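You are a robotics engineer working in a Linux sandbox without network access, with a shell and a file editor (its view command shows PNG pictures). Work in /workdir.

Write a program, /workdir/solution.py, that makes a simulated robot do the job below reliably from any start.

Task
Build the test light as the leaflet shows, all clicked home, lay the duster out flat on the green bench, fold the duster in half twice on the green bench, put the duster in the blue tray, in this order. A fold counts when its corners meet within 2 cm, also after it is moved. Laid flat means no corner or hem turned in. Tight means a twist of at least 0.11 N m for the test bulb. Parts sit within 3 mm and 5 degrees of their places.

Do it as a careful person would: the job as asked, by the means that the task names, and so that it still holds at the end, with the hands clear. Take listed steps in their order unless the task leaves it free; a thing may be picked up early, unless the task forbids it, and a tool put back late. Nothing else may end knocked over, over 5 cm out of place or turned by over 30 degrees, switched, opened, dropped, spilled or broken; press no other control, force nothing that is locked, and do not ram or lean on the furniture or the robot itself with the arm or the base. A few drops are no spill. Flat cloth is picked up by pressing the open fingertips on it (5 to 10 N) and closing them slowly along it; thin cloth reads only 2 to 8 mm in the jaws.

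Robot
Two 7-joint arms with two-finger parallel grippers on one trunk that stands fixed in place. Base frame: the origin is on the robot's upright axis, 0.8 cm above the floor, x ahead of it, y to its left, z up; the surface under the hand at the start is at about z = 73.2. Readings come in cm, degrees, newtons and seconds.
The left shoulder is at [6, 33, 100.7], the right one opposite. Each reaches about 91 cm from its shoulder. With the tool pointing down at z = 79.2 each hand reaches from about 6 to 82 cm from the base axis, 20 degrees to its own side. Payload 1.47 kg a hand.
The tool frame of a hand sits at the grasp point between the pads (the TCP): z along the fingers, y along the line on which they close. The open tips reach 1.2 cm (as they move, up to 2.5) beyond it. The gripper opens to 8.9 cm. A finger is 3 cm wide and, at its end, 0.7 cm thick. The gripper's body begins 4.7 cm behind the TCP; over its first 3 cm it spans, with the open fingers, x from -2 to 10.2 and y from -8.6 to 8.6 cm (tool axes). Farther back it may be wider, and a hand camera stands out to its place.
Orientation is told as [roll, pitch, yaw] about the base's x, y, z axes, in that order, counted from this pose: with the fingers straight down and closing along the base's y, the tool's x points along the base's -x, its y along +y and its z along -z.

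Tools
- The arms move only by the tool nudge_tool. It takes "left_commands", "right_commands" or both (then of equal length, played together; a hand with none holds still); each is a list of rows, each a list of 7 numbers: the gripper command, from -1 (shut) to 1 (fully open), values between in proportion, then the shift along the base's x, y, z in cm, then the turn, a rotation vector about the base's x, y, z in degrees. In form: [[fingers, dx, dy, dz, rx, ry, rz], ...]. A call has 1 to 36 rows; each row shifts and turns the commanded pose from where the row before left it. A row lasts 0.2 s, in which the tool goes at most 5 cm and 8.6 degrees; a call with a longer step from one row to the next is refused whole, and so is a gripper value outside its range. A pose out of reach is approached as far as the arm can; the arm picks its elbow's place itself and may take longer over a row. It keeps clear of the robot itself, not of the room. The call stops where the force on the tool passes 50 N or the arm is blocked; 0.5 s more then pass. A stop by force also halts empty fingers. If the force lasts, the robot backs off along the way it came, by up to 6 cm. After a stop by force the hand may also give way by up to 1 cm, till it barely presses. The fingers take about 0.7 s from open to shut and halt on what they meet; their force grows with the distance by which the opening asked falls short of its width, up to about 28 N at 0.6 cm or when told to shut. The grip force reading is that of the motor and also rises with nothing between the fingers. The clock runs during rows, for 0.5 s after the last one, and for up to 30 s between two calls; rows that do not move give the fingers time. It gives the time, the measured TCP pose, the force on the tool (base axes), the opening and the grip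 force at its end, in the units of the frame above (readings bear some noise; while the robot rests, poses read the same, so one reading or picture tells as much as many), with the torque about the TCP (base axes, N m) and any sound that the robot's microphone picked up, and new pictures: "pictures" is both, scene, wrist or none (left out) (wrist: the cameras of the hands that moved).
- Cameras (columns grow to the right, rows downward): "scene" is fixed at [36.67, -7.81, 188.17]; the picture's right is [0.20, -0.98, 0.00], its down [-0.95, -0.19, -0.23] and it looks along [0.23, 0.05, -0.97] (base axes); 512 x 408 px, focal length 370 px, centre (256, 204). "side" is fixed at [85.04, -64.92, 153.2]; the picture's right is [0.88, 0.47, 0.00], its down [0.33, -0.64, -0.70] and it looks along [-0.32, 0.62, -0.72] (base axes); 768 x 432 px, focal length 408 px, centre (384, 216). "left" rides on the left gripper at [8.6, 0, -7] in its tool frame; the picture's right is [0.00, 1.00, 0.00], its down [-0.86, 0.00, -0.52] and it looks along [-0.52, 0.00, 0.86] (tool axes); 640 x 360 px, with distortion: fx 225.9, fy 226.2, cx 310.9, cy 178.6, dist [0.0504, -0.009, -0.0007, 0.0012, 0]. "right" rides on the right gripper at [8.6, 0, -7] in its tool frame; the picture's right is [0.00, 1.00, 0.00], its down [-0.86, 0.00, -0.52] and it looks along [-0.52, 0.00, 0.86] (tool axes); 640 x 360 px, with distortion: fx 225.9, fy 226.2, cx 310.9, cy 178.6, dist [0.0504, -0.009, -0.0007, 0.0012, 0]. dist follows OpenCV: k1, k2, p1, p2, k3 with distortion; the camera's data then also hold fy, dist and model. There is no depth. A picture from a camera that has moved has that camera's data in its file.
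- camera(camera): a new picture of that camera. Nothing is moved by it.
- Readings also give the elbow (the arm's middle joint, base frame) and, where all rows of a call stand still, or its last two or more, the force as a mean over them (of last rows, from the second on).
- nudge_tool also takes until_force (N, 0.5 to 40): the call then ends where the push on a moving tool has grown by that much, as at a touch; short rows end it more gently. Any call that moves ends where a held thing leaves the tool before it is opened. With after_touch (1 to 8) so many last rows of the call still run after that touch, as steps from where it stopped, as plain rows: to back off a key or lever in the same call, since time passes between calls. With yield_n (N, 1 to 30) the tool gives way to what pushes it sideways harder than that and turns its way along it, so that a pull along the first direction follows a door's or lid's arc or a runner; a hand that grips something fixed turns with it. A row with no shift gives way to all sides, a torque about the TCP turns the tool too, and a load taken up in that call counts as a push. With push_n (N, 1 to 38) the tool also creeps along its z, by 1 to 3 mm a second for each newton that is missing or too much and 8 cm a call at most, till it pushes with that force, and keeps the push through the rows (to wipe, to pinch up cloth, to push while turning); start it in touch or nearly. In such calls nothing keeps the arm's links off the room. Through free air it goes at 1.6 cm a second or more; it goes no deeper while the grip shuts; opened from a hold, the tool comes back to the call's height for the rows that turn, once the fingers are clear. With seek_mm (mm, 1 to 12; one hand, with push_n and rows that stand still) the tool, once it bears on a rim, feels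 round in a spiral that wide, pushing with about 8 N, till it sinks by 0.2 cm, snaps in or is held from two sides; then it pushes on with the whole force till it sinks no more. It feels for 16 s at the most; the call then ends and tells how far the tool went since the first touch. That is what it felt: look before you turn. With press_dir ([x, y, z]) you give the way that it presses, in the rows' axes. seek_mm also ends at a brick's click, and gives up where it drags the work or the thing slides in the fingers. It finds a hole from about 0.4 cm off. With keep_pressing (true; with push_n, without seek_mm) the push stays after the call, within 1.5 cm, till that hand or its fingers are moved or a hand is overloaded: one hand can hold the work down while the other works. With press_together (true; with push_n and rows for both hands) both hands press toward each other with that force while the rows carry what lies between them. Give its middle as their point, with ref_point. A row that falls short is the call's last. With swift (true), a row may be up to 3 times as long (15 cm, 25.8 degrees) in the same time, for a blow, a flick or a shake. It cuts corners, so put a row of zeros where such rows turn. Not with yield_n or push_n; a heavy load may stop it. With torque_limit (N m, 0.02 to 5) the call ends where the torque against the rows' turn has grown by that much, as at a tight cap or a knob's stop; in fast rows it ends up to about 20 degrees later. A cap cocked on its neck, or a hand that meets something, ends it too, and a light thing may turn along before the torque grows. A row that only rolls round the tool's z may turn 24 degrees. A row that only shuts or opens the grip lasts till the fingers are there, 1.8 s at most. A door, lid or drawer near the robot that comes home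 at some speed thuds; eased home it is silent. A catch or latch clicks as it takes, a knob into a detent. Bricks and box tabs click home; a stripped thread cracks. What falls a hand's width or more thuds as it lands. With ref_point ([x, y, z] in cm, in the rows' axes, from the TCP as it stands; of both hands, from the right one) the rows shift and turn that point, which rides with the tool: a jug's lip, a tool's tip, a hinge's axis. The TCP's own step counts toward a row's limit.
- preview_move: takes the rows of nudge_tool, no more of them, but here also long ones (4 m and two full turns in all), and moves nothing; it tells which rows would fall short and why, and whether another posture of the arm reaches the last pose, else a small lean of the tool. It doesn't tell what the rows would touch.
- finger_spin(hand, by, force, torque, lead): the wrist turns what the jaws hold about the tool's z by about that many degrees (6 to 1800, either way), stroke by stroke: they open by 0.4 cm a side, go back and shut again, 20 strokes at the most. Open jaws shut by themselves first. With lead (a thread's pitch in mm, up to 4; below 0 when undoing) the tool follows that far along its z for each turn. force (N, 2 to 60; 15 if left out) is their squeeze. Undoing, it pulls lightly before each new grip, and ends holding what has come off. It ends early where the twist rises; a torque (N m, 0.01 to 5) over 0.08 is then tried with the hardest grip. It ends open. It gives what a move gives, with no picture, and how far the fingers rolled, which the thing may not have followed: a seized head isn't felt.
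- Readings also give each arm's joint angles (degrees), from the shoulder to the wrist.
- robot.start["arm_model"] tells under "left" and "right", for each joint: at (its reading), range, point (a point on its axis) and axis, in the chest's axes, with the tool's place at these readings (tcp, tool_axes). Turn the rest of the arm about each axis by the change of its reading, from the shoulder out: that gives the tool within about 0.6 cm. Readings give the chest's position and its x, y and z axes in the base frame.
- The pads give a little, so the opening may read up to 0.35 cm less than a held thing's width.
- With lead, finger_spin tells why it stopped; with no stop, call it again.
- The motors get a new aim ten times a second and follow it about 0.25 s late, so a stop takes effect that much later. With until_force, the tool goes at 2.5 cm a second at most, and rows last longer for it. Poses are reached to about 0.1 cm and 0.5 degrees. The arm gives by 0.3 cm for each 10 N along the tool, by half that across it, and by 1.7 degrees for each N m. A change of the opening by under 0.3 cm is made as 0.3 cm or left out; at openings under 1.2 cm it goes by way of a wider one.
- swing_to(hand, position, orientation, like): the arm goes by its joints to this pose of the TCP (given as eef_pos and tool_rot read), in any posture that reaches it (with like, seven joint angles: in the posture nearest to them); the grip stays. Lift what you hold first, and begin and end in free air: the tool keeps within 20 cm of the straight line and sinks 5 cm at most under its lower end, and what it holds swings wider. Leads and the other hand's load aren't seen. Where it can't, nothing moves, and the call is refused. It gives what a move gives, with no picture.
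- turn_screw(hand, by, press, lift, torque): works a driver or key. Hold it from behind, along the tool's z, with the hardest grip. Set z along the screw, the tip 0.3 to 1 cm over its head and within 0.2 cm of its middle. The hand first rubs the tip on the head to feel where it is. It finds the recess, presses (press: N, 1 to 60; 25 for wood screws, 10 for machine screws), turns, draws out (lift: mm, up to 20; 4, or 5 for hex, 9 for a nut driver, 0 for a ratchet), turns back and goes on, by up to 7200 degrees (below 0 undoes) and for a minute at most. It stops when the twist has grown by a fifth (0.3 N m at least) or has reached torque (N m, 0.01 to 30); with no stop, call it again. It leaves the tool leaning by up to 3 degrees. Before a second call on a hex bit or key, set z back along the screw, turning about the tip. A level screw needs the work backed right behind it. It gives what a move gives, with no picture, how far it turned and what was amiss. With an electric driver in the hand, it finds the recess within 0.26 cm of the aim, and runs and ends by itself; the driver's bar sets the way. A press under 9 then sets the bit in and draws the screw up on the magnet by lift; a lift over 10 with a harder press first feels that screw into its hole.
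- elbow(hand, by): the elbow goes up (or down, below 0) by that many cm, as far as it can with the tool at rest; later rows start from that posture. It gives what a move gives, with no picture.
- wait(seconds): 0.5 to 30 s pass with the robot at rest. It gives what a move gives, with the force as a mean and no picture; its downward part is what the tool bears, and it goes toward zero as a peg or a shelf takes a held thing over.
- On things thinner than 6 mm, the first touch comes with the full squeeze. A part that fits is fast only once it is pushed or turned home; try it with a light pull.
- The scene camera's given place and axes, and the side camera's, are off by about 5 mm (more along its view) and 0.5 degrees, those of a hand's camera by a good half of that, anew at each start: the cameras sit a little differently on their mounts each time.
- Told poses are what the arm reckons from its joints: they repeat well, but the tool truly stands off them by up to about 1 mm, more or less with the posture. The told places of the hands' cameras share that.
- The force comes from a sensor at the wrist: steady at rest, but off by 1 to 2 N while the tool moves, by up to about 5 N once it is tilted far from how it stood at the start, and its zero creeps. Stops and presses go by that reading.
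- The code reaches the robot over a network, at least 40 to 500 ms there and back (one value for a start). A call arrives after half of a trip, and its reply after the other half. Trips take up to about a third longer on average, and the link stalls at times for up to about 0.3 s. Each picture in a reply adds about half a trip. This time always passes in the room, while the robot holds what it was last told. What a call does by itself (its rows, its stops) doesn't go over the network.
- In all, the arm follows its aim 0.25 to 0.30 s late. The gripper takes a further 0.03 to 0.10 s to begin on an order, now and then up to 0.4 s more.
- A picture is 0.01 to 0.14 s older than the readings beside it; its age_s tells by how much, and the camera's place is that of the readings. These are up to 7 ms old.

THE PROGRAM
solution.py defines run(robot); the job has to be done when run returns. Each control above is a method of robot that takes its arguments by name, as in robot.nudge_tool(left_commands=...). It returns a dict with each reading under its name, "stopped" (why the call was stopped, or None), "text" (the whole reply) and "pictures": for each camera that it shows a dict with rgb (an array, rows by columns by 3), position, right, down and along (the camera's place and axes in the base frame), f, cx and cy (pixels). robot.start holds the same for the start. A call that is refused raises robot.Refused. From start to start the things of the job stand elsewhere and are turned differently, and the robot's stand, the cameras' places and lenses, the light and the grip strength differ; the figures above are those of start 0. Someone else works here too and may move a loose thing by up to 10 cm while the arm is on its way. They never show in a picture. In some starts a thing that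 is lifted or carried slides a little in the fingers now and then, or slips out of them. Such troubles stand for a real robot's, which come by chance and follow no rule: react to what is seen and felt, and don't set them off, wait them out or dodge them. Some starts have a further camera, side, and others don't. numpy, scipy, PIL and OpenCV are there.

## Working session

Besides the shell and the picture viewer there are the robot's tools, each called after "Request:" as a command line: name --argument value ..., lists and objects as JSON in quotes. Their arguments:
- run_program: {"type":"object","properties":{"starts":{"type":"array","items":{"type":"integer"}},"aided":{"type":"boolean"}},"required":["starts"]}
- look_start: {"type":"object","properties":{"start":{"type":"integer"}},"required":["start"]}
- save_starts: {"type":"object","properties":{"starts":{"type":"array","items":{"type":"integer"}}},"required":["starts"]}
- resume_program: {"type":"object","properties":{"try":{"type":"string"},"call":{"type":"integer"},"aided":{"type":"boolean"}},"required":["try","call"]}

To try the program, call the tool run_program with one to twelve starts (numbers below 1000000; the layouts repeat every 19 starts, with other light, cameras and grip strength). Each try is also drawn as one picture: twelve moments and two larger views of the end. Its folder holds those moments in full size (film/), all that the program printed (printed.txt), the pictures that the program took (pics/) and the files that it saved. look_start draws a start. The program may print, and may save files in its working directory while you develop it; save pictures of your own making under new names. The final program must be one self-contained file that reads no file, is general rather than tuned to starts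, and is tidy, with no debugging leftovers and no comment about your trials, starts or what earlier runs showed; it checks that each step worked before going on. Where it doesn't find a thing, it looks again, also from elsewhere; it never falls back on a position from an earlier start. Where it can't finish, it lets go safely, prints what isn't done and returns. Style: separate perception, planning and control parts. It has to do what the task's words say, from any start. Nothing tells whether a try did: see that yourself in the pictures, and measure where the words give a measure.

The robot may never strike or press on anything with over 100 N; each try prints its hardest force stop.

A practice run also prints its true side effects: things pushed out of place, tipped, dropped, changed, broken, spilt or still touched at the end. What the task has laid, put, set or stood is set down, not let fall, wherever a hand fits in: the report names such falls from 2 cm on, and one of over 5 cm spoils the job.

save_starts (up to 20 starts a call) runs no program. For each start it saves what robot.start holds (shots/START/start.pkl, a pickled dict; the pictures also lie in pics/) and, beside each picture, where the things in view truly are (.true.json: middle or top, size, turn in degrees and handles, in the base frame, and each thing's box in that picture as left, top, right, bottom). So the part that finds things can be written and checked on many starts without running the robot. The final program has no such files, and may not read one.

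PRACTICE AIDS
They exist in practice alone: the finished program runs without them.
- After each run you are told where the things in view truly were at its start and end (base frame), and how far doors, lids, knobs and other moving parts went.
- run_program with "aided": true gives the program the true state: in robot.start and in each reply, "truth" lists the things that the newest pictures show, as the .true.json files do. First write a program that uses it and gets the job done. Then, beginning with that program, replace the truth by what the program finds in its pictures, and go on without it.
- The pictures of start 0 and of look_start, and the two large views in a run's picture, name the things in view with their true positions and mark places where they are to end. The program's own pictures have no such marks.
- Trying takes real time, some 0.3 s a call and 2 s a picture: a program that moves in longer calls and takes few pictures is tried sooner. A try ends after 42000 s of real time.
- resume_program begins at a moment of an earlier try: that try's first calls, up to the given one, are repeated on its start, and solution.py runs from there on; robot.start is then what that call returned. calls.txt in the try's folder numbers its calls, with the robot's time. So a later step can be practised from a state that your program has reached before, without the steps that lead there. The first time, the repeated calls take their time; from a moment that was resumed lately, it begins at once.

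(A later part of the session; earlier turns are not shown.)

View /workdir/m.png

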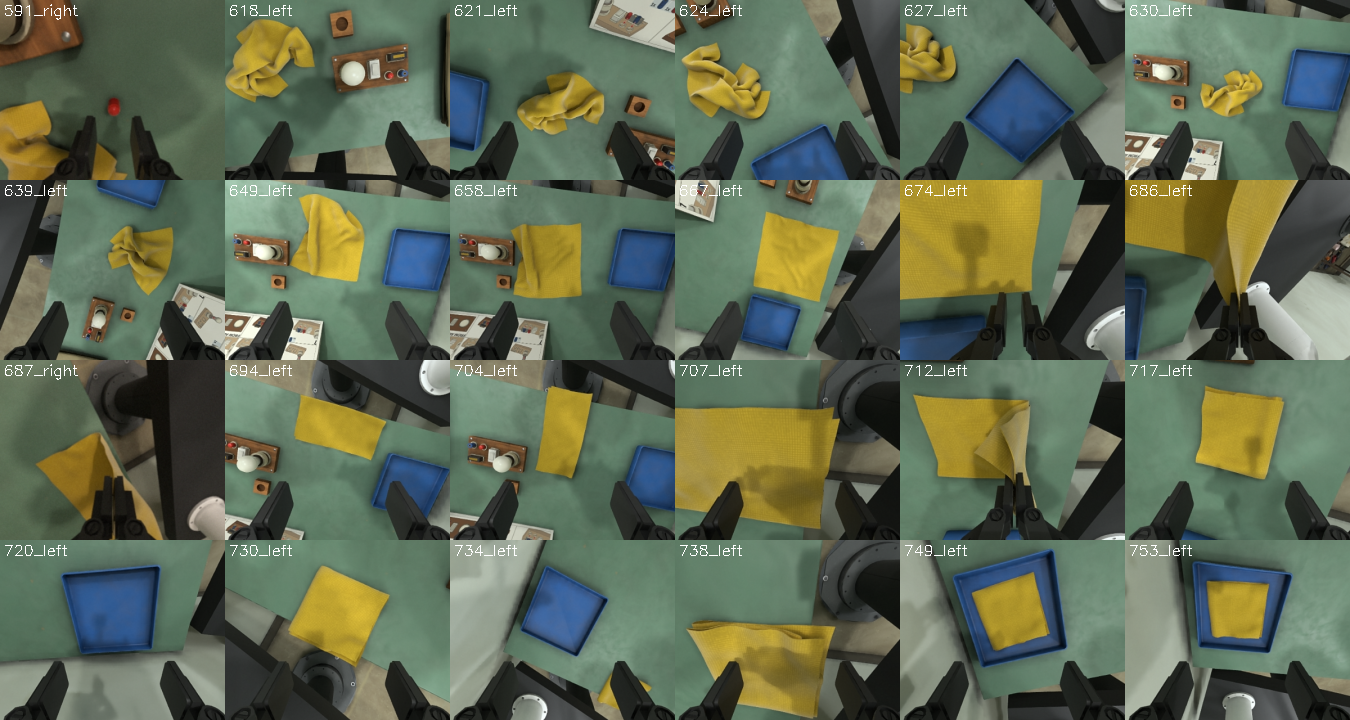

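```bash
cd /workdir && python - <<'E'
import cv2,numpy as np
def crop(n,x,y,w):
    im=cv2.imread('runs/188_start221/pics/%s.png'%n); c=cv2.getRectSubPix(im,(w,w),(110+x*400/225,y*320/180)); c=cv2.resize(c,(300,300),interpolation=cv2.INTER_CUBIC)
    g=c[...,2].astype(float); m=np.median(g[g>120]); c=np.clip(c*1.0+((g-m)*1.5*(g>100))[...,None],0,255).astype(np.uint8); cv2.putText(c,n,(3,15),0,.5,(255,255,255),1); return c
ims=[crop('667_left',120,75,190),crop('687_right',80,110,200),crop('694_left',115,65,180),crop('704_left',115,70,180),crop('707_left',130,80,200),crop('712_left',80,75,240),crop('717_left',115,70,190),crop('738_left',90,110,280)]
cv2.imwrite('m.png',np.vstack([np.hstack(ims[:4]),np.hstack(ims[4:])]))
E
```

```text
(no output)
```

View /workdir/m.png

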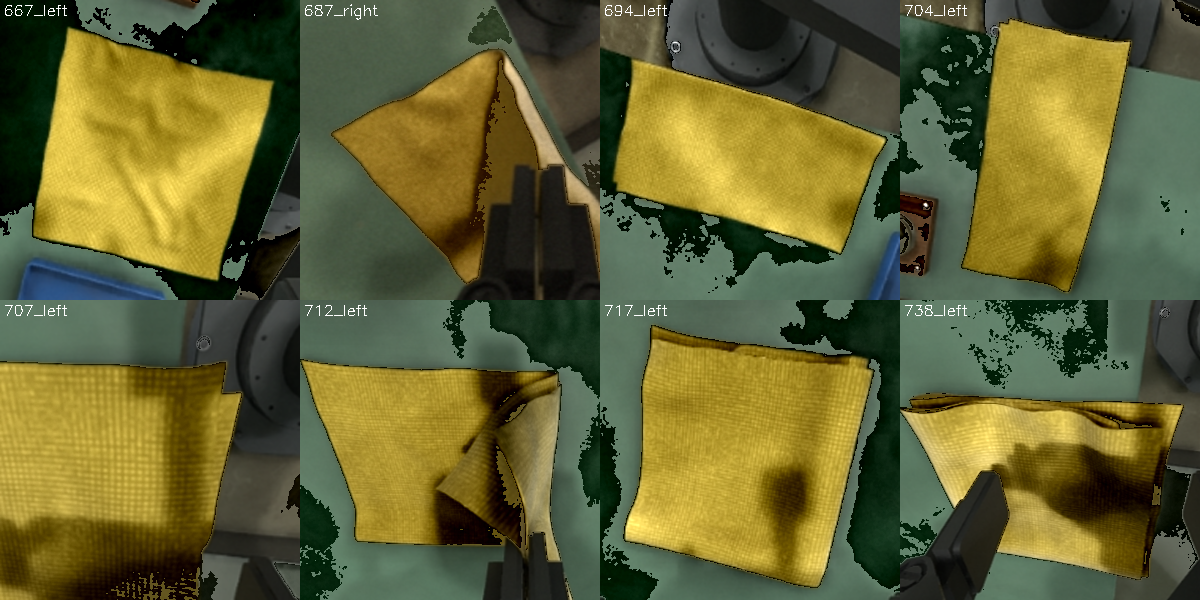

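```bash
cd /workdir && cat src/75_build.py; ls runs/188_start225/pics | grep png | sort -n | tr '\n' ' ' | sed 's/_left.png/L/g;s/_right.png/R/g;s/_scene.png/S/g'; grep -v "nudge_tool$\|wait$\|camera$\|swing_to$" runs/188_start225/calls.txt | head -20
```

```text
class Builder:
    """Fits the parts of the test light, one after another."""

    def __init__(self, cell):
        self.cell, self.scene, self.sounds = cell, cell.scene, cell.link.sounds
        reaches = [length(hand.shoulder[:2] - HOLDER.seat[:2, 3]) for hand in cell.hands]
        self.main = cell.left if reaches[0] < reaches[1] and reaches[1] > 64 else cell.right
        self.hand, self.doubted, self.heard = cell.use(self.main), [], 0

    def fit(self, part):
        """Works on the part until it is home. One that twice won't click is taken out of its seat and set in again."""
        just_seated, tries = False, 0
        for _ in self.cell.rounds(16):
            try:
                if not just_seated or part in (RING, BULB):
                    self.locate(part)
                just_seated = False
                if is_in_seat(part, self.scene.poses[part]) and tries < 2:
                    tries += 1
                    self.secure(part)
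                    return
                if part is BULB and tries:
                    break
                just_seated, tries = self.advance(part), 0
            except Mishap as mishap:
                print(f"The {part.name}: {mishap}; looking again.")
                self.hand.let_go()
        raise Failure(f"the {part.name} can't be fitted")

    def locate(self, part):
        """Looks closely where the part should be; if it isn't there, ever more widely, under the duster and in its seat."""
        last_seen = part.middle(self.scene.poses[part])[:2] if part in self.scene.poses else np.array([0, 15])
        searches = (None, False), (self.hand, False), (self.hand, True), (self.cell.other(self.hand), True)
        for hand, wide in searches:
            if hand:
                self.hand = self.cell.use(hand)
                if wide:
                    self.uncover(last_seen)
                self.cell.survey(hand, wide)
            if part in self.scene.poses and self.inspect(part):
                return
        self.scene.poses[part] = part.seat
        if not self.inspect(part):
            raise Failure(f"the {part.name} is nowhere to be seen")

    def uncover(self, place):
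        """Slides the duster away from the place, if it lies near enough to hide a part that was there."""
        try:
            views = [self.cell.look(self.hand, slab(24, 24, 0, 1) + at_height(place + (0, y), 0), 27) for y in (0, 14)]
            duster = Outline.find(views, "yellow", 1, place - 30, place + 30)
            if duster and length(duster.points - place).min() < 10:
                self.scene.update_clutter(views, ground=("green", "yellow"))
                space, hem = self.scene.space(more=[self.hand.stands]), duster.points[np.argmin(length(duster.points - place))]
                start, end = hem + np.outer((6, 16), unit(duster.middle - hem))
                self.hand.drag(space, plan_turn(space, self.hand, start, [end], 0), TURN_OPENING)
        except Mishap as mishap:
            print(f"Looking under the duster: {mishap}.")

    def inspect(self, part):
        """Takes close views until it is clear how the part lies. False if it isn't there."""
        pose, views = self.scene.poses[part], []
        on_board = support(part.middle(pose)) > 0
        for side in (None, 0, 180, 90, -90):
            middle = part.middle(pose)
            if not side:
                toward = bearing(pose[:3, 2]) if abs(pose[2, 2]) < 0.7 else self.hand.outward(middle) + 180
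            direction = UP if side is None else at_height(heading(toward + side), 1)
            around = slab(*[part.size.max() + 1] * 2, -1, 1) + middle
            try:
                views.append(self.cell.look(self.hand, around, 12.5 + part.size.max() * 0.7, direction))
            except Mishap:
                continue
            finder = self.scene.finder(part, views)
            if on_board and len(views) == 1:
                continue
            if is_in_seat(part, pose):
                seated = finder.refine(pose, resting=False, stride=0.2)
                if is_in_seat(part, seated) and finder.quality(seated) > 0.6:
                    self.scene.poses[part] = seated
                    return True
            resting, margin = finder.fit(middle)
            if len(views) > 1 and (on_board or finder.quality(resting) < 0.75):
                guesses = [pose, resting] + ([finder.fit(middle, HOLDER_TOP)[0]] if on_board else [])
                free = max((finder.refine(finder.refine(guess), resting=False) for guess in guesses), key=finder.overlap)
                if finder.overlap(free) > 1.05 * finder.overlap(resting):
                    resting, margin = free, 1
            pose = resting
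            if finder.quality(pose) < 0.4:
                return False
            top_is_known = len(views) > 2 or not part.is_marked or finder.marks(pose) > 0.3
            if len(views) > 1 and top_is_known and margin > 0.025 and finder.quality(pose) > 0.7:
                break
        self.scene.poses[part] = pose
        return bool(views) and finder.quality(pose) > 0.55

    def advance(self, part):
        """Brings the part one step nearer to its seat with whichever hand can, and tells whether it is in it now."""
        hand, plan = next(((hand, plan) for hand, plan in self.options(part) if plan is not None), (None, None))
        if plan is None:
            del self.scene.poses[part]
            raise Mishap("there is no way to take it")
        if hand is not self.hand:
            self.hand = self.cell.use(hand)
        elif isinstance(plan, Transfer):
            return self.carry(part, plan)
        else:
            self.drag(part, *plan)
        return False

    def options(self, part):
        """Hands, each with what it can do for the part or with None, the most useful first."""
        hands = self.hand, self.cell.other(self.hand)
        planners = [TransferPlanner(self.scene, hand, part, self.scene.poses[part]) for hand in hands]
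        for next_hand, planner in itertools.product((self.main, self.cell.other(self.main)), planners):
            yield planner.hand, planner.step(next_hand)
        for hand in hands:
            yield hand, plan_drag(self.scene, hand, part)
        for planner in planners:
            yield planner.hand, next(planner.relocations(self.main), None)

    def drag(self, part, start, end):
        hand = self.hand
        hand.travel(self.scene.space(), raised(start, 3), 0)
        hand.rest()
        hand.touch(start, 0.3, 0.3)
        hand.bear(4)
        hand.nudge((end - start)[:3, 3], count=8)
        hand.move(raised(hand.pose, 3), step=1)
        self.scene.poses[part] = shifted(self.scene.poses[part], (end - start)[:3, 3] / 2)

    def carry(self, part, transfer):
        """Takes the part, sets it down and tells whether that was in its seat. If it won't go there, it is put back."""
        hand, space = self.hand, self.scene.space(without=[part])
        self.take(part, transfer)
        load = apply(inverse(transfer.grip), part.skin[::4])
        for goal, into_seat in ((transfer.goal, transfer.into_seat), (transfer.start, False)):
            place, depth = goal @ transfer.grip, part.seat_depth * into_seat
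            hand.travel(space, raised(place, depth + 1.5), load=load)
            hand.rest()
            self.check_grip(transfer)
            self.heard = len(self.sounds)
            if self.set_down(part, place, into_seat):
                self.check_grip(transfer)
                hand.fingers(hand.opening + 0.4, *[transfer.width + 0.9] * 2)
                self.scene.poses[part] = goal
                hand.move(raised(hand.pose, 3.5), step=1.5)
                return into_seat
            hand.move(raised(hand.pose, 3), step=1.5)
        raise Mishap("it can't be set down")

    def take(self, part, transfer):
        """Grips the part and lifts it. A last look may call that off once, if the part seems to have moved."""
        hand, pick = self.hand, transfer.start @ transfer.grip
        hand.travel(self.scene.space(), raised(pick, 3.5), transfer.opening)
        hand.rest()
        finder = self.scene.finder(part, [hand.view()])
        pose = finder.refine(transfer.start, stride=0.2)
        has_moved = finder.quality(pose) < 0.35 or length((pose @ transfer.grip - pick)[:3, 3]) > 0.5
        if has_moved and not any(length(part.middle(transfer.start) - place) < 0.3 for place in self.doubted):
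            self.doubted.append(part.middle(transfer.start))
            raise Mishap("it has moved")
        with hand.venturing(pick):
            if hand.touch(pick, 0, 0.3, force=5, step=0.5) > 0.3:
                raise Mishap("the fingers met something")
            hand.fingers(transfer.width + 0.4, 0, 0)
            self.check_grip(transfer)
        hand.move(raised(pick, 3.5), step=1.5)

    def check_grip(self, transfer):
        if not 0.72 * transfer.width < self.hand.opening < transfer.width + 0.35:
            raise Mishap("it isn't in the fingers")

    def set_down(self, part, place, into_seat):
        """Lowers the held part until it bears, and tells whether it got to its place."""
        hand, enough = self.hand, 0.75 if part in (RING, BULB) else 0.36
        height = hand.touch(place, 1, 0.3, force=2.5)
        if not into_seat:
            return height < 1.2
        for spiral in (4, 8):
            if height > enough:
                hand.fingers(0, 0, 0, push=10, seek_mm=spiral)
                before, height = height, hand.pose[2, 3] - place[2, 3]
                if part is not BULB and before - height > 0.5 * part.seat_depth:
                    return height > -0.7
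        return -0.7 < height < enough

    def secure(self, part):
        """Clicks or screws home a part that stands in its seat."""
        self.hand = self.cell.use(self.main)
        if part is BULB:
            self.screw_in()
        elif part is not RING:
            self.press_home(part)
        self.scene.poses[part] = TIGHT_BULB if part is BULB else part.seat
        self.scene.fitted.append(part)
        self.heard = len(self.sounds)

    def has_clicked(self):
        """Whether the catch of the part in work was last heard to shut."""
        return self.sounds[self.heard:][-1:] == ["snap"]

    def are_catches_shut(self):
        """Whether every catch that was heard to spring was heard to shut again."""
        return self.sounds.count("snap") - self.sounds.count("pop") >= sum(part in RIMS for part in self.scene.fitted)

    def check_catches(self):
        """A knock on the bulb may spring the holder's catch. Then the bulb is tightened and the catch shut once more."""
        if not self.are_catches_shut():
            self.hand = self.cell.use(self.main)
            self.screw_in()

    def press_home(self, part):
        """Sets the fingertips on the part's top and pushes until it has clicked."""
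        hand, opening = self.hand, 1.4 * (part is HOLDER)
        press = plan_press(self.scene.space([part], board=False), hand, apply(part.seat, UP * part.size[2]), opening)
        hand.travel(self.scene.space(), raised(press, 2), opening)
        hand.rest()
        if not -0.45 < hand.touch(press, 0.6, 0.3) < 0.55:
            raise Mishap("it doesn't stand in its seat")
        hand.bear(41, until=self.has_clicked)
        hand.bear(3)
        hand.move(raised(hand.pose, 2.5), step=1.5)
        if not self.has_clicked():
            raise Mishap("it didn't click home")

    def screw_in(self):
        """Turns the bulb stroke by stroke until it resists a firm twist, and leaves the holder's catch shut."""
        hand = self.hand
        globe, lowest = apply(BULB.seat, UP * GLOBE_HEIGHT), TIGHT_BULB[2, 3] + GLOBE_HEIGHT
        globe[2] = np.clip(apply(self.scene.poses[BULB], UP * GLOBE_HEIGHT)[2], lowest, globe[2])
        stroke = plan_stroke(self.scene.space(without=[BULB]), hand, globe)
        middle, angle = stroke[len(stroke) // 2], 8 * (len(stroke) - 1)
        self.centre_bulb(globe, stroke)
        for _ in self.cell.rounds(1100 // angle + 4):
            self.grip_bulb(globe, stroke[0], 16)
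            height = hand.pose[2, 3]
            stop = hand.nudge(-UP * BULB_PITCH * angle / 360, -UP * angle, len(stroke) - 1, torque_limit=0.08)
            globe[2] = max(globe[2] - height + hand.pose[2, 3], lowest)
            self.release_bulb()
            self.latch_holder(middle)
            if "torque" in stop:
                is_tight = self.wring(globe, middle)
                if self.latch_holder(middle) and is_tight:
                    hand.move(raised(hand.pose, 4), step=1.5)
                    return
        raise Mishap("it doesn't get tight")

    def centre_bulb(self, globe, stroke):
        """Rights a bulb that leans in the holder by turning the loosely closed fingers round it."""
        hand, ends = self.hand, globe_grip(globe + 0.2 * UP, stroke[[-1, 0]])
        hand.travel(self.scene.space(), ends[0], 8)
        hand.fingers(7, 6, 5.4, 4.9, 4.9)
        hand.nudge(twist=UP * 8 * (len(stroke) - 1), count=len(stroke) - 1)

    def grip_bulb(self, globe, rotation, push, until=lambda: False):
        hand = self.hand
        hand.move(globe_grip(globe, rotation))
        hand.rest()
        hand.fingers(4.8, 0, 0)
        if abs(hand.opening - 2 * GLOBE_RADIUS) > 0.5:
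            raise Mishap("it isn't in the fingers")
        hand.bear(push, until)

    def release_bulb(self):
        self.hand.bear(0)
        self.hand.fingers(6, 6)

    def wring(self, globe, rotation):
        """Turns the bulb on in small steps, and tells whether it took clearly more twist than counts as tight."""
        self.grip_bulb(globe, rotation, 24)
        twists = [0]
        while len(twists) < 13 and sum(twists[-2:]) < 3.2 * TIGHT_TWIST:
            self.hand.nudge(twist=-UP * 2.5)
            twists.append(self.hand.twist)
        self.release_bulb()
        return np.mean(twists[-2:]) > 1.3 * TIGHT_TWIST

    def latch_holder(self, rotation):
        """Turning the bulb may spring the holder's catch. This shuts it, with the fingertips on the skirt ring."""
        over_ring = apply(RING.seat, UP * (RING.size[2] + 1.8))
        for angle in (0, 40, -40):
            if not self.are_catches_shut():
                self.grip_bulb(over_ring, turn(UP * angle) @ rotation, 41, until=self.are_catches_shut)
                self.release_bulb()
        return self.are_catches_shut()


000L 000R 000S 000_side.png 001S 002L 003R 010R 014R 017R 021R 026R 029R 033R 038L 042L 046L 050L 055L 059L 063L 066L 070L 074L 077L 081L 084L 089L 123L 126L 131L 147L 151L 154L 158L 163L 180L 183L 187L 206L 209L 289L 292L 296L 328L 333L 338L 344L 360L 364L 369L 386L 390L 395L 419L 424L 429L 435L 449L 453L 459L 464L 479L 483L 488L 492L 506L 511L 516L 521L 534L 538L 542L 547L 560L 564L 570L 575L 590L 594L 598L 601L 604L 608L 612L 616L 631L 635L 640L 645L 650L 654L 670L 674L 679L 684L 699L 703L 709L 725L 730L 735L 759L 763L 768L 773L 779L 784L 797L 801L 806L 810L 815L 820L 835L 839L 844L 916L 919L 922L 925L 928L 937L 946L 956L 959L 968L 977L 986L 989L 998L 1006L 1017L 1018R 1026L 1035L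 1038L 1045L 1050L 1053L 1062L 1065L 1068L 1071L 1080L 1084L 975 1665.0 s elbow
```

```bash
cd /workdir && python dev/lastp.py 188:225 -79 -31
```

```text
(no output)
```

View /workdir/m.png

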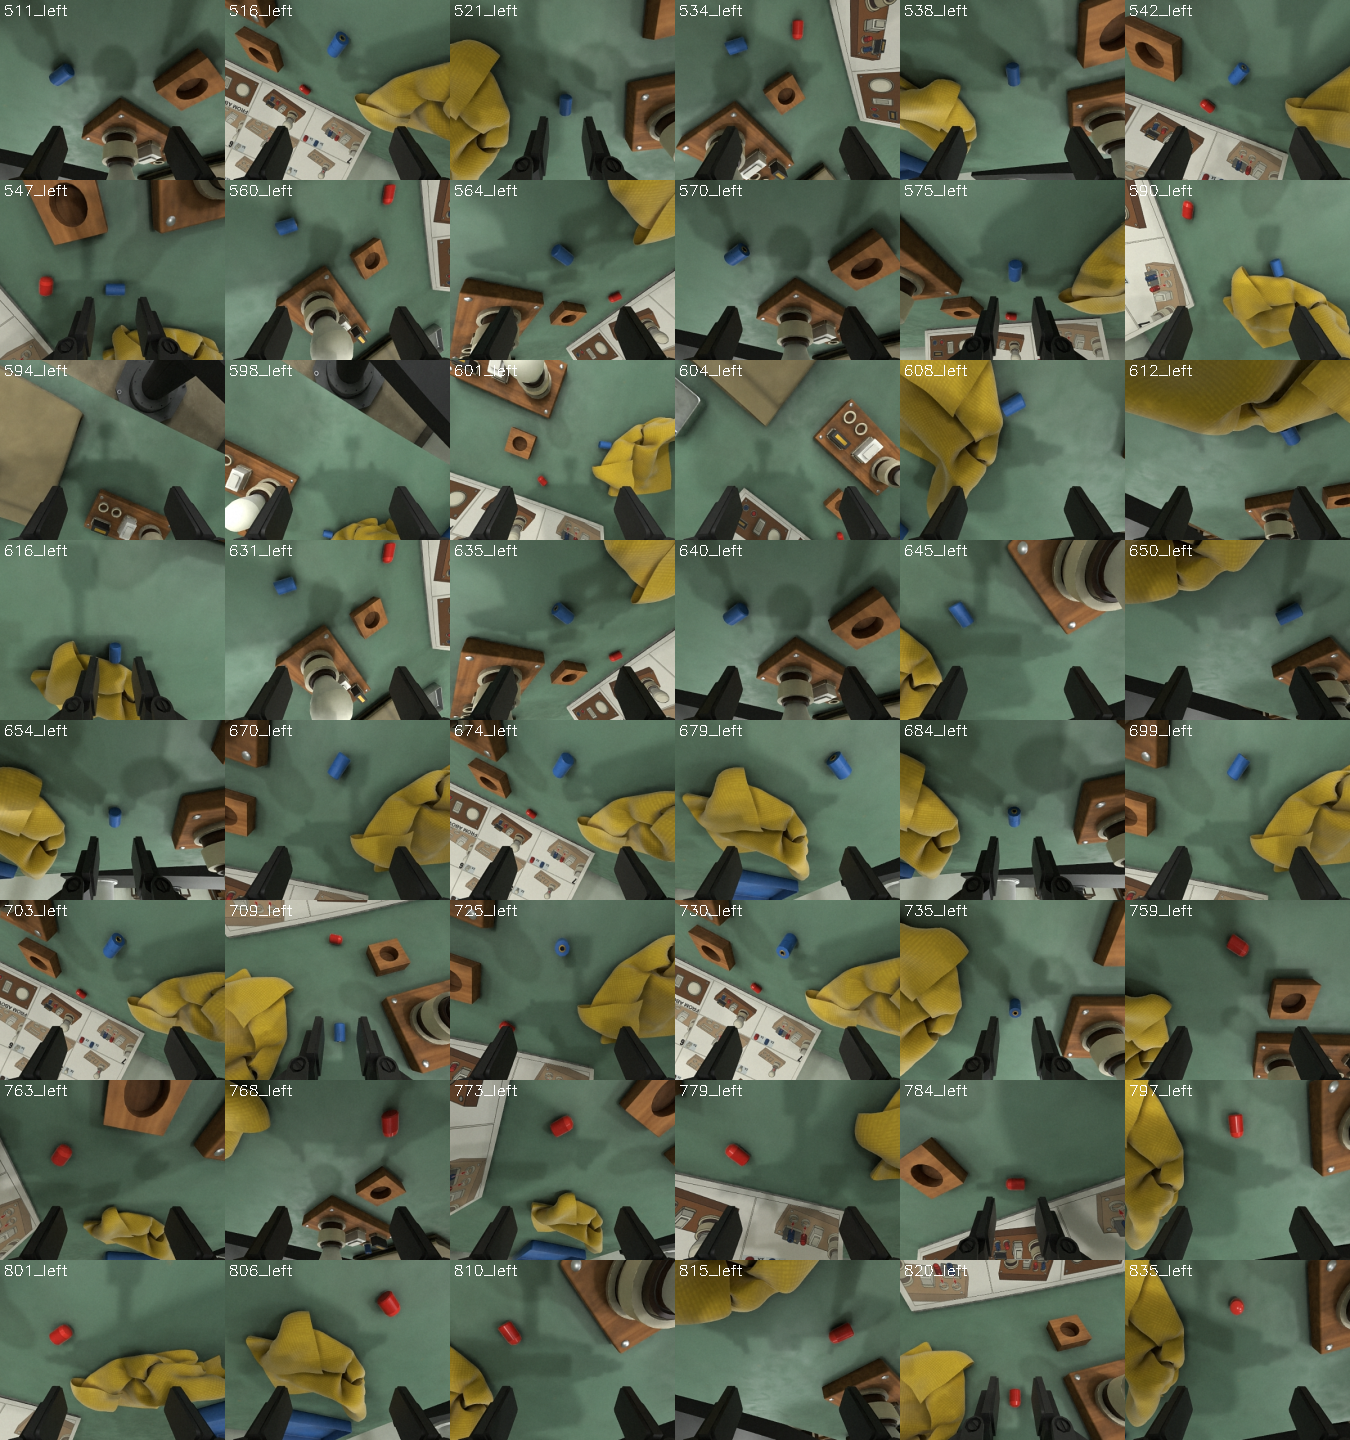

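```bash
cd /workdir && cat src/90_run.py && cat src/50_grasp.py
```

```text
def do_job(cell, to_do):
    """Works through the job and strikes each finished step off the list."""
    cell.find_bench()
    builder = Builder(cell)
    for part in KIT:
        builder.fit(part)
        to_do.pop(0)
    builder.check_catches()
    Folder(cell).finish()
    to_do.pop(0)
    builder.check_catches()


def run(robot):
    cell = Workcell(Link(robot))
    to_do = [f"fit the {part.name}" for part in KIT]
    to_do += ["lay the duster flat, fold it twice and put it in the tray", "check the catches"]
    try:
        do_job(cell, to_do)
    except (Failure, Mishap) as trouble:
        print(f"Stopped because {trouble}. Not done: {'; '.join(to_do)}.")
    for hand in cell.hands if cell.scene else ():
        try:
            hand.let_go()
            cell.park(hand)
        except Mishap as mishap:
            print(f"The {hand.side} hand isn't parked: {mishap}.")
@dataclass
class Transfer:
    """How one hand takes a part and sets it down elsewhere."""

    start: np.ndarray
    goal: np.ndarray
    grip: np.ndarray  # The tool's pose in the part's frame.
    width: float
    opening: float
    into_seat: bool


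def closing_lines(part, pose):
    """The nearly level directions in which the jaws can close on the part, each with its width."""
    axes = pose[:3, :3].T
    if not part.is_round:
        lines = list(zip(axes, part.size))
    elif abs(axes[2, 2]) > 0.85:
        lines = [(unit(np.cross(axes[2], at_height(heading(angle), 0))), part.size[0]) for angle in range(0, 180, 15)]
    else:
        across = unit(np.cross(axes[2], UP))
        lines = [(across, part.size[0]), (axes[2], part.size[2])]
        if part is BULB:
            lines = [(turn(axes[2] * roll) @ across, part.size[0]) for roll in (0, 18, -18, 30, -30)]
    return [(side * line, width) for line, width in lines for side in (1, -1) if abs(line[2]) < 0.52]


class TransferPlanner:
    """Plans the next step that brings a part nearer to its seat."""

    PITCHES = (0, 8, -8, 16, -16, 24, -24, 33, -33, 45, 52, 57, 61)

    def __init__(self, scene, hand, part, pose):
        self.scene, self.hand, self.part, self.pose = scene, hand, part, pose
        self.space = scene.space(without=[part], more=[hand.stands])

    def progress(self, next_hand):
        """Straight into the seat if the part is upright; else stood up or, from upside down, laid down. Or None."""
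        tilt, axis = tilt_of(self.pose), self.pose[:3, 2]
        transfer = self.search(lambda line: [axis], None) if tilt < 40 or self.part is BULB else None
        if transfer or tilt < 10 or self.part is BULB:
            return transfer
        if tilt > 130:
            return self.search(lambda line: [np.cross(line, axis), np.cross(axis, line)], self.free_spots(next_hand))
        return self.search(lambda line: [axis], self.free_spots(next_hand))

    def relocations(self, next_hand):
        """Transfers that only move the part to another spot, or turn it round there."""
        for spot in self.free_spots(next_hand):
            transfer = self.search(lambda line: [UP], [spot])
            if transfer and np.abs(apply(transfer.goal, self.part.corners) - apply(self.pose, self.part.corners)).max() > 1:
                yield transfer

    def step(self, next_hand):
        """A transfer that is progress, or else one after which the next hand can make progress. Or None."""
        return self.progress(next_hand) or next(
            (transfer for transfer in self.relocations(next_hand)
             if TransferPlanner(self.scene, next_hand, self.part, transfer.goal).progress(next_hand)), None)

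    def free_spots(self, next_hand):
        """A few roomy places on the bench, within easy reach of the hand that is to go on from there."""
        places = grid((self.scene.low[0] + 5, -14), (19, 32), 1.5).reshape(-1, 2)
        places = places[support(places) == 0]
        footprints = cKDTree(self.space.points[:, :2])
        behind = places - heading(next_hand.outward(places)) * np.array([6, 12])[:, None, None]
        costs = (length(places - self.pose[:2, 3]) / 30 - np.minimum(footprints.query(places)[0], 7)
                 - np.minimum(footprints.query(behind)[0].min(0), 7) / 2
                 + np.maximum(self.scene.low[0] + 14 - places[:, 0], 0) / 3)
        for hand in (self.hand, next_hand):
            costs += np.maximum(np.abs(length(places - hand.shoulder[:2]) - 54) - 10, 0) / 3
        spots = []
        for place in places[np.argsort(costs)]:
            if len(spots) < 5 and footprints.query(place)[0] > 3.5 and all(length(place - spot) > 6 for spot in spots):
                spots.append(place)
        return [(spot, self.righting_costs(next_hand, spot)) for spot in spots]

    def righting_costs(self, hand, spot):
        """How hard it is to stand up a part that lies on the spot, for each direction in which its foot may point."""
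        yaws = range(0, 360, 15)
        picks = np.array([tips_at(at_height(spot, 1.5), attitude(yaw, heading(yaw) * 57)) for yaw in yaws])
        costs = np.maximum(*(self.space.strain(hand, raised(picks, dz)) for dz in (0, 4)))
        gaps = self.space.clearance(picks, self.part.size[0] + 1.8)
        costs += np.where(gaps > 0.5, 2 * np.maximum(2 - gaps, 0), np.inf)
        return dict(zip(yaws, costs + 3 * np.isinf(np.roll(costs, 1) + np.roll(costs, -1))))

    def pad_pose(self, rotation, width, upward, floor, offset=0.0, lift=0.0):
        """The tool pose that grips the part with the pads clear of its support, both now and when `upward` is up.

        Also tells how far inside the pads' edges the part's grip point lies.
        """
        corners, line = apply(self.pose, self.part.corners), rotation[:, 1]
        height = self.part.grip_height if tilt_of(self.pose) < 130 else self.part.size[2] - self.part.grip_height
        point = apply(self.pose, UP * height)
        point += line * ((self.part.middle(self.pose) - point) @ line)
        tips = point + rotation @ [offset, 0, 1.3 - lift]
        for direction, gap in ((UP, 0.15 + lift), (upward, floor)):
            lowest = tips @ direction - np.abs(direction @ rotation[:, :2]) @ [PAD_HALF_WIDTH, width / 2 + 1.4]
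            tips += direction * max((corners @ direction).min() + gap - lowest, 0)
        across, _, along = (tips - point) @ rotation
        return tips_at(tips, rotation, width), min(along, PAD_HALF_WIDTH - abs(across))

    def clear_pick(self, rotation, width, upward, floor, least_depth):
        """The best pose, opening and cost of a grip in this attitude, or None if no such grip is clear."""
        best = None
        for lift, offset, slack in itertools.product((0, 0.35, 0.7), (0, 0.6, -0.6, 1.1, -1.1, 1.42, -1.42), (1.8, 0.9)):
            pick, depth = self.pad_pose(rotation, width, upward, floor, offset, lift)
            cost = 2 * max(0.9 - depth, 0) + 1.5 * abs(offset) + lift + 1.8 - slack
            if depth > least_depth and (best is None or cost < best[2]):
                gap = self.space.clearance([raised(pick, dz) for dz in (0, 1.5, 3.5)], width + slack).min()
                cost += 4 * max(0.8 - gap, 0)
                if gap > 0.15 and (best is None or cost < best[2]):
                    best = pick, width + slack, cost
        return best

    def goals(self, righting, spots):
        """Poses in which the part may be set down after that turn, each with a cost."""
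        part, rotation = self.part, righting @ self.pose[:3, :3]
        if spots is None:
            first = bearing(part.seat[:3, 0]) - bearing(rotation[:, 0])
            return [(pose_of(part.seat[:3, 3], turn(UP * (first + yaw)) @ rotation), 0)
                    for yaw in range(0, 360, 15 if part.is_round else 180)]
        goals, lies = [], abs(rotation[2, 2]) < 0.5
        for rank, (spot, yaws) in enumerate(spots):
            for yaw, cost in yaws.items():
                turned = turn(UP * (yaw - bearing(-rotation[:, 2]))) @ rotation
                place = at_height(spot - turned[:2, 2] * part.size[2] / 2, -(part.corners @ turned[2]).min())
                goals.append((pose_of(place, turned), 0.5 * rank + (cost if lies else 0)))
        return goals

    def search(self, stance, spots):
        """The best transfer to one of the spots, or into the seat if there are none.

        `stance` gives, for a closing line, the directions that may point up afterwards.
        """
        floor = self.part.seat_floor if spots is None else min(0.15, self.part.grip_height - 1.5)
        least_depth = 0.75 * (spots is None and self.part is BULB)  # A globe shifts in a shallower grip.
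        attitudes = []
        for (line, width), pitch in itertools.product(closing_lines(self.part, self.pose), self.PITCHES):
            fingers = turn(line * pitch) @ unit(line * line[2] - UP)
            for upward in stance(line):
                lean = np.degrees(np.arccos(np.clip(-fingers @ upward, -1, 1)))
                if abs(line @ upward) < 0.52 and lean < (26 if spots is None and self.part is not BULB else 62):
                    rotation = np.column_stack([np.cross(line, fingers), line, fingers])
                    cost = (abs(pitch) + lean) / (12 if spots is None else 30) + 3 * abs(line[2])
                    attitudes.append(((rotation, width, upward, floor), cost))
        if not attitudes:
            return None
        picks = np.array([self.pad_pose(*grip)[0] for grip, _ in attitudes])
        efforts = np.maximum(*(self.space.strain(self.hand, raised(picks, dz)) for dz in (0, 4)))
        efforts += [cost for _, cost in attitudes]
        stack = [HOLDER, RING, BULB]
        room = self.scene.space(stack if self.part in stack else [self.part], board=False) if spots is None else self.space
        best, lowest = None, np.inf
        for index in np.argsort(efforts):
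            grip = attitudes[index][0]
            found = efforts[index] + 0.5 < lowest and self.clear_pick(*grip, least_depth)
            if not found:
                continue
            pick, opening, cost = found
            goals = self.goals(Rotation.align_vectors([UP], [grip[2]])[0].as_matrix(), spots)
            places = np.array([goal @ inverse(self.pose) @ pick for goal, _ in goals]).reshape(-1, 4, 4)
            costs = [efforts[index] + cost + extra for _, extra in goals]
            options = np.stack([places, raised(places, 2), raised(places, 4)], 1)
            choice, cost = room.best(self.hand, options, costs, grip[1] + 0.9, 0.2, 0.8, lowest)
            if choice is not None:
                best = Transfer(self.pose, goals[choice][0], inverse(self.pose) @ pick, grip[1], opening, spots is None)
                lowest = cost
        return best


def plan_drag(scene, hand, part):
    """From where to where the closed fingertips can drag a hemmed-in part by its top, or None."""
    space, pose = scene.space(without=[part]), scene.poses[part]
    points = apply(pose, part.skin)
    top = points[points[:, 2] > points[:, 2].max() - 0.1].mean(0)
    options, costs = [], []
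    for angle, offset, flip in itertools.product(range(0, 360, 15), (0, 1.2), (0, 180)):
        way = at_height(heading(angle), 0)
        gaps = [space.tree.query(points + way * far)[0].min() for far in (0, 0.4, 1, 2)]
        if gaps == sorted(gaps) and gaps[0] < 3 and top[0] + 2 * way[0] > min(top[0], scene.low[0] + 7):
            press = tips_at(top + way * offset, attitude(angle + flip))
            options.append([press, shifted(press, way * (1.8 - offset)), raised(press, 3)])
            costs.append(offset + 3 * (2 + gaps[0] - gaps[-1]))
    choice, _ = space.best(hand, options, costs, 0, 0.15, 0.5)
    return None if choice is None else options[choice][:2]


def plan_press(space, hand, point, opening):
    """A pose with the fingertips on the point, upright or leaning sideways so that their edge stays level."""
    poses, costs = [], []
    for azimuth, lean in itertools.product(range(0, 360, 15), (0, 8, -8, 16, -16)):
        side = heading(azimuth + 90)
        edge = at_height(side * 0.5 * np.sign(lean), np.radians(abs(lean)) * (0.7 + opening / 2))
        poses.append(tips_at(point + edge, attitude(azimuth, side * lean), opening))
        costs.append(abs(lean) / 5)
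    poses = np.array(poses)
    choice, _ = space.best(hand, np.stack([poses, raised(poses, 2)], 1), costs, opening, 0.4)
    if choice is None:
        raise Mishap("the hand can't get at the part to press it")
    return poses[choice]


def plan_stroke(space, hand, globe):
    """The attitudes of the longest clockwise turn that the hand can make round the bulb's globe, 8 degrees apart."""
    outward = hand.outward(globe)
    for lean in (0, 8, 16, 24):
        rotations = turn(np.arange(136, -137, -8)[:, None] * UP) @ attitude(outward, heading(outward) * lean)
        poses = globe_grip(globe, rotations)
        free = np.isfinite(space.strain(hand, raised(poses, 1))) & (space.clearance(raised(poses, -1), 6.5) > 0.5)
        runs, count = ndimage.label(free)
        longest = runs == np.argmax(np.bincount(runs)[1:]) + 1 if count else free
        if longest.sum() > 14:
            return rotations[longest]
    raise Mishap("the hand has no room to turn the bulb")


def globe_grip(globe, rotation):
    return tips_at(globe + 1.4 * rotation[..., 2], rotation, 2 * GLOBE_RADIUS)
```

```bash
cd /workdir && cat > dev/v.py <<'E'
QUIT[0]=False; LIMIT[0]=3000
def run(robot):
    c=Workcell(Link(robot))
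    try:
        c.find_bench(); b=Builder(c)
        for p in KIT: b.fit(p)
    except Exception as e: log('EXC',repr(e),[(f.name,f.lineno) for f in traceback.extract_tb(e.__traceback__) if f.name!='g'][-6:])
E
./build.sh dev/trace.py dev/x1.py dev/v.py; python - <<'E'
import sys; sys.path.insert(0,'dev')
from col import *
import json
F=true_frame(shot_truth(16)); F[2,3]=74.24
for n in (435,464,492,521,547,575,616,654,684,709,735,784,820,844):
    d=json.load(open('runs/188_start225/pics/%d_left.json'%n)); r,dn,a=(np.array(d[k]) for k in('right','down','along'))
    x=-.86*dn-.52*a; z=-.52*dn+.86*a; p=np.array(d['position'])-8.6*x+7*z
    z=F[:3,:3].T@z; x=F[:3,:3].T@x
    print(n,apply(inverse(F),p).round(1),'tilt %.0f'%np.degrees(np.arccos(-z[2]/length(z))),'z->%.0f'%bearing(z),'cam->%.0f'%bearing(x))
E
```

```text
435 [18.4  5.2  6.8] tilt 24 z->-36 cam->143
464 [ 3.4 15.7  6.8] tilt 24 z->-14 cam->166
492 [10.  18.   6.3] tilt 0 z->125 cam->68
521 [ 2.6 16.   6.3] tilt 0 z->55 cam->-12
547 [ 9.3 14.5  6.3] tilt 0 z->-81 cam->-103
575 [ 3.5 15.9  6.8] tilt 24 z->-13 cam->167
616 [ 4.9 20.6  6.3] tilt 0 z->58 cam->-75
654 [ 4.2 15.5  6.8] tilt 24 z->165 cam->-14
684 [ 2.7 15.4  6.8] tilt 24 z->165 cam->-16
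709 [-0.1 16.4  6.5] tilt 52 z->-16 cam->-16
735 [ 3.2 15.8  7.1] tilt 0 z->-63 cam->1
784 [16.8 12.1  6.5] tilt 8 z->-28 cam->151
820 [ 1.5 16.5  6.3] tilt 57 z->-15 cam->-15
844 [ 3.1 15.9  7. ] tilt 0 z->134 cam->0
```

Request:
run_program --starts '[225]' --aided true

```text
start 225: the program ran to its end; ended at 1117 s after 692 calls; force stops 0; side effects: none; picture: runs/189_start225/film.png
truly, at the start (base frame, cm): skirt ring middle [36.4, 0.4, 75.1], turned -64.0 degrees; bulb holder middle [54.6, 24.3, 76.2], turned 142.0 degrees; test bulb middle [41.4, 13.3, 76.1], turned 180.0 degrees; switch module middle [35.3, 30.5, 75.4], turned 71.0 degrees; fuse bridge middle [44.9, 21.2, 74.9], turned 59.0 degrees; pilot neon middle [65.0, 25.9, 74.9], turned 72.0 degrees; probe terminal middle [67.9, 19.6, 74.9], turned -24.0 degrees; duster middle [48.5, 39.1, 75.8], its own corners [[38.8, 40.5, 74.3], [46.3, 34.9, 74.3], [50.8, 37.5, 77.3], [50.8, 50.3, 74.5]], 29% lying open; green bench top [67.2, -4.9, 74.2], turned -78.0 degrees; blue tray top [36.8, 63.7, 74.6], turned -78.0 degrees; solder reel middle [56.6, -19.5, 78.6], turned -78.0 degrees; blue tray middle [36.8, 63.7, 75.6], turned -78.0 degrees; folded beige shorts middle [54.0, -22.7, 76.6], turned -76.0 degrees; folded beige shorts middle [52.5, -24.5, 75.0], turned -79.0 degrees; red tape middle [52.1, -29.2, 78.4], turned -78.0 degrees; leaflet middle [80.5, 25.6, 87.5], turned -78.0 degrees
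truly, at the end (base frame, cm): skirt ring middle [49.8, 15.6, 79.1], turned 24.0 degrees; bulb holder middle [49.9, 15.6, 78.4], turned -130.0 degrees; test bulb middle [49.9, 15.6, 82.2], turned 118.0 degrees; switch module middle [51.2, 10.0, 77.6], turned -77.0 degrees; fuse bridge middle [54.3, 5.3, 77.5], turned -77.0 degrees; pilot neon middle [50.0, 6.2, 77.5], turned 121.0 degrees; probe terminal middle [50.6, 3.3, 77.5], turned -4.0 degrees; duster middle [48.5, 39.1, 75.8], its own corners [[38.8, 40.5, 74.3], [46.3, 34.9, 74.3], [50.8, 37.5, 77.3], [50.8, 50.3, 74.5]], 29% lying open; green bench top [67.2, -4.9, 74.2], turned -78.0 degrees; red tape middle [52.1, -29.2, 78.4], turned -78.0 degrees; solder reel middle [56.6, -19.5, 78.6], turned -78.0 degrees; folded beige shorts middle [54.0, -22.7, 76.6], turned -76.0 degrees; folded beige shorts middle [52.5, -24.5, 75.0], turned -79.0 degrees; leaflet middle [80.5, 25.6, 87.5], turned -78.0 degrees; dish middle [76.0, -21.4, 75.3], turned -78.0 degrees; grey shorts middle [68.0, -62.5, 77.6], its own corners (two of the hem, then the upper outer ends) [[63.4, -62.4, 74.4], [67.0, -74.9, 74.4], [77.2, -72.5, 74.8], [76.5, -57.5, 74.5]], the middle of its top edge [71.6, -69.4, 74.4], 18% lying open
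The probe terminal: it isn't in the fingers; looking again.
```

```bash
cd /workdir && grep -a -n "rminal" runs/189_start225/log.txt | head -1; awk '/rminal/{f=1} f' runs/189_start225/log.txt | cut -c1-170 | head -70
```

```text
81: 502 inspect #424 v64 rminal True [18.38  5.32  0.7 ] t90 y143 true [18.39  5.35  0.7 ] t90
 502 inspect #424 v64 rminal True [18.38  5.32  0.7 ] t90 y143 true [18.39  5.35  0.7 ] t90
 505  plan left 24>24 w1.4 o2.3 grip[0.   2.39 1.2 ] to [ 4.6 15.7]
 515  took #432 1.4
 523  over #437 v66 [0.02 0.02 1.53] true [ 3.36 16.14  2.3 ] t90
 525  set True 1 [ 0.01 -0.01 -0.05] [0.34 0.13 0.2 ]
 542 inspect #458 v70 rminal True [ 3.46 16.1   0.7 ] t90 y165 true [ 3.38 16.24  0.7 ] t90
 544  plan left 24>24 w1.4 o3.2 grip[0.   2.39 2.2 ] to [ 3.1 15.7]
 553  took #466 1.36
 561  over #471 v72 [-0.    0.01  1.52] true [ 1.91 16.05  2.2 ] t90
 563  set True 1 [-0.03  0.05  0.02] [-0.2   0.04  0.  ]
 576 inspect #488 v75 rminal True [ 1.99 16.05  0.7 ] t90 y-17 true [ 1.93 16.15  0.7 ] t90
 576  plan left 52>38 w1.4 o3.2 grip[0.   2.23 3.09] to [ 3.5 16. ]
 584  took #496 1.36
 587    # 498 swing_to was refused: it found no way there; nothing moved
 591    # 499 nudge_tool STOPPED stopped in row 22 (left hand): the held thing left the tool; the commanded pose is now the measured one
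 591    #499 heard: thud
 594 PRINT #502 The probe terminal: it isn't in the fingers; looking again.
 599 inspect #508 v77 rminal False [ 1.99 16.05  0.7 ] t90 y-17 true [-9.46 21.63  0.7 ] t90
 609 survey #521 v81 False [('inal', -9, 22), ('neon', 17, 12)]
 614 inspect #527 v83 rminal True [-9.44 21.55  0.7 ] t90 y103 true [-9.46 21.63  0.7 ] t90
 616  plan left 0>0 w1.4 o3.2 grip[-0.    1.98  1.7 ] to [ 3.1 15.7]
 624  took #534 1.36
 629  over #538 v85 [-0.02  0.06  1.5 ] true [ 1.93 16.15  2.2 ] t90
 631  set True 1 [-0.02  0.05  0.  ] [ 0.03 -0.31  0.1 ]
 643 inspect #553 v88 rminal True [ 1.96 16.02  0.7 ] t90 y-16 true [ 1.93 16.15  0.7 ] t90
 643  plan left 52>38 w1.4 o3.2 grip[0.   2.23 3.09] to [ 3.5 16. ]
 651  took #560 1.36
 653    # 562 swing_to was refused: it found no way there; nothing moved
 661  over #566 v90 [ 0.1  -0.02  1.48] true [ 3.44 16.02  2.5 ] t1
 663  set True 1 [ 0.14 -0.01  0.07] [0.  0.  0.3]
 673 inspect #579 v92 rminal True [ 3.6 16.   1.1] t0 y-90 true [ 3.46 16.12  1.1 ] t0
 673  plan left 0>0 w1.4 o3.2 grip[0.   0.   3.38] to [-2. -7.]
 681  took #587 1.36
 689  over #592 v94 [-0.03 -0.    2.12] true [-2.01 -6.84  5.4 ] t0
 692  set True 2 [-0.04 -0.02  0.14] [-0.24 -0.15  0.2 ]
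 702    #602 heard: snap
 704  pressed #604 [0.2  0.08 0.08]
 704 STATE terminal #604 t975
 711 inspect #613 v96 t neon True [16.94 12.06  0.7 ] t90 y60 true [16.92 12.13  0.7 ] t90
 714  plan left 24>24 w2.1 o3.9 grip[-0.5   2.4   1.03] to [ 4.5 15.7]
 721  took #620 2.11
 727  over #625 v98 [-0.03 -0.04  1.54] true [ 3.44 16.02  2.3 ] t90
 729  set True 1 [ 0.02 -0.04 -0.07] [ 0.1  -0.02  0.  ]
 737 inspect #637 v100 t neon True [ 3.53 16.14  0.7 ] t90 y-16 true [ 3.48 16.22  0.7 ] t90
 737  plan left 57>33 w1.4 o3.2 grip[-0.    2.13  2.76] to [ 3.5 16. ]
 746  took #645 1.4
 748    # 647 swing_to was refused: it found no way there; nothing moved
 756  over #651 v102 [ 0.07 -0.04  1.48] true [ 3.44 16.02  2.5 ] t1
 758  set True 1 [ 0.05 -0.02  0.17] [ 0.2  -0.04  0.7 ]
 767 inspect #663 v104 t neon True [ 3.62 16.02  1.03] t0 y-90 true [ 3.46 16.12  1.1 ] t0
 768  plan left 0>0 w1.4 o3.2 grip[0.   0.   3.38] to [-2. -4.]
 776  took #671 1.4
 782  over #676 v106 [ 0.03 -0.01  2.11] true [-1.95 -3.78  5.4 ] t0
 794  set True 3 [-0.15 -0.11  0.14] [-0.15  0.24  1.6 ]
 804    #689 heard: snap
 807  pressed #692 [0.21 0.08 0.1 ]
 807 STATE neon #692 t1117
```

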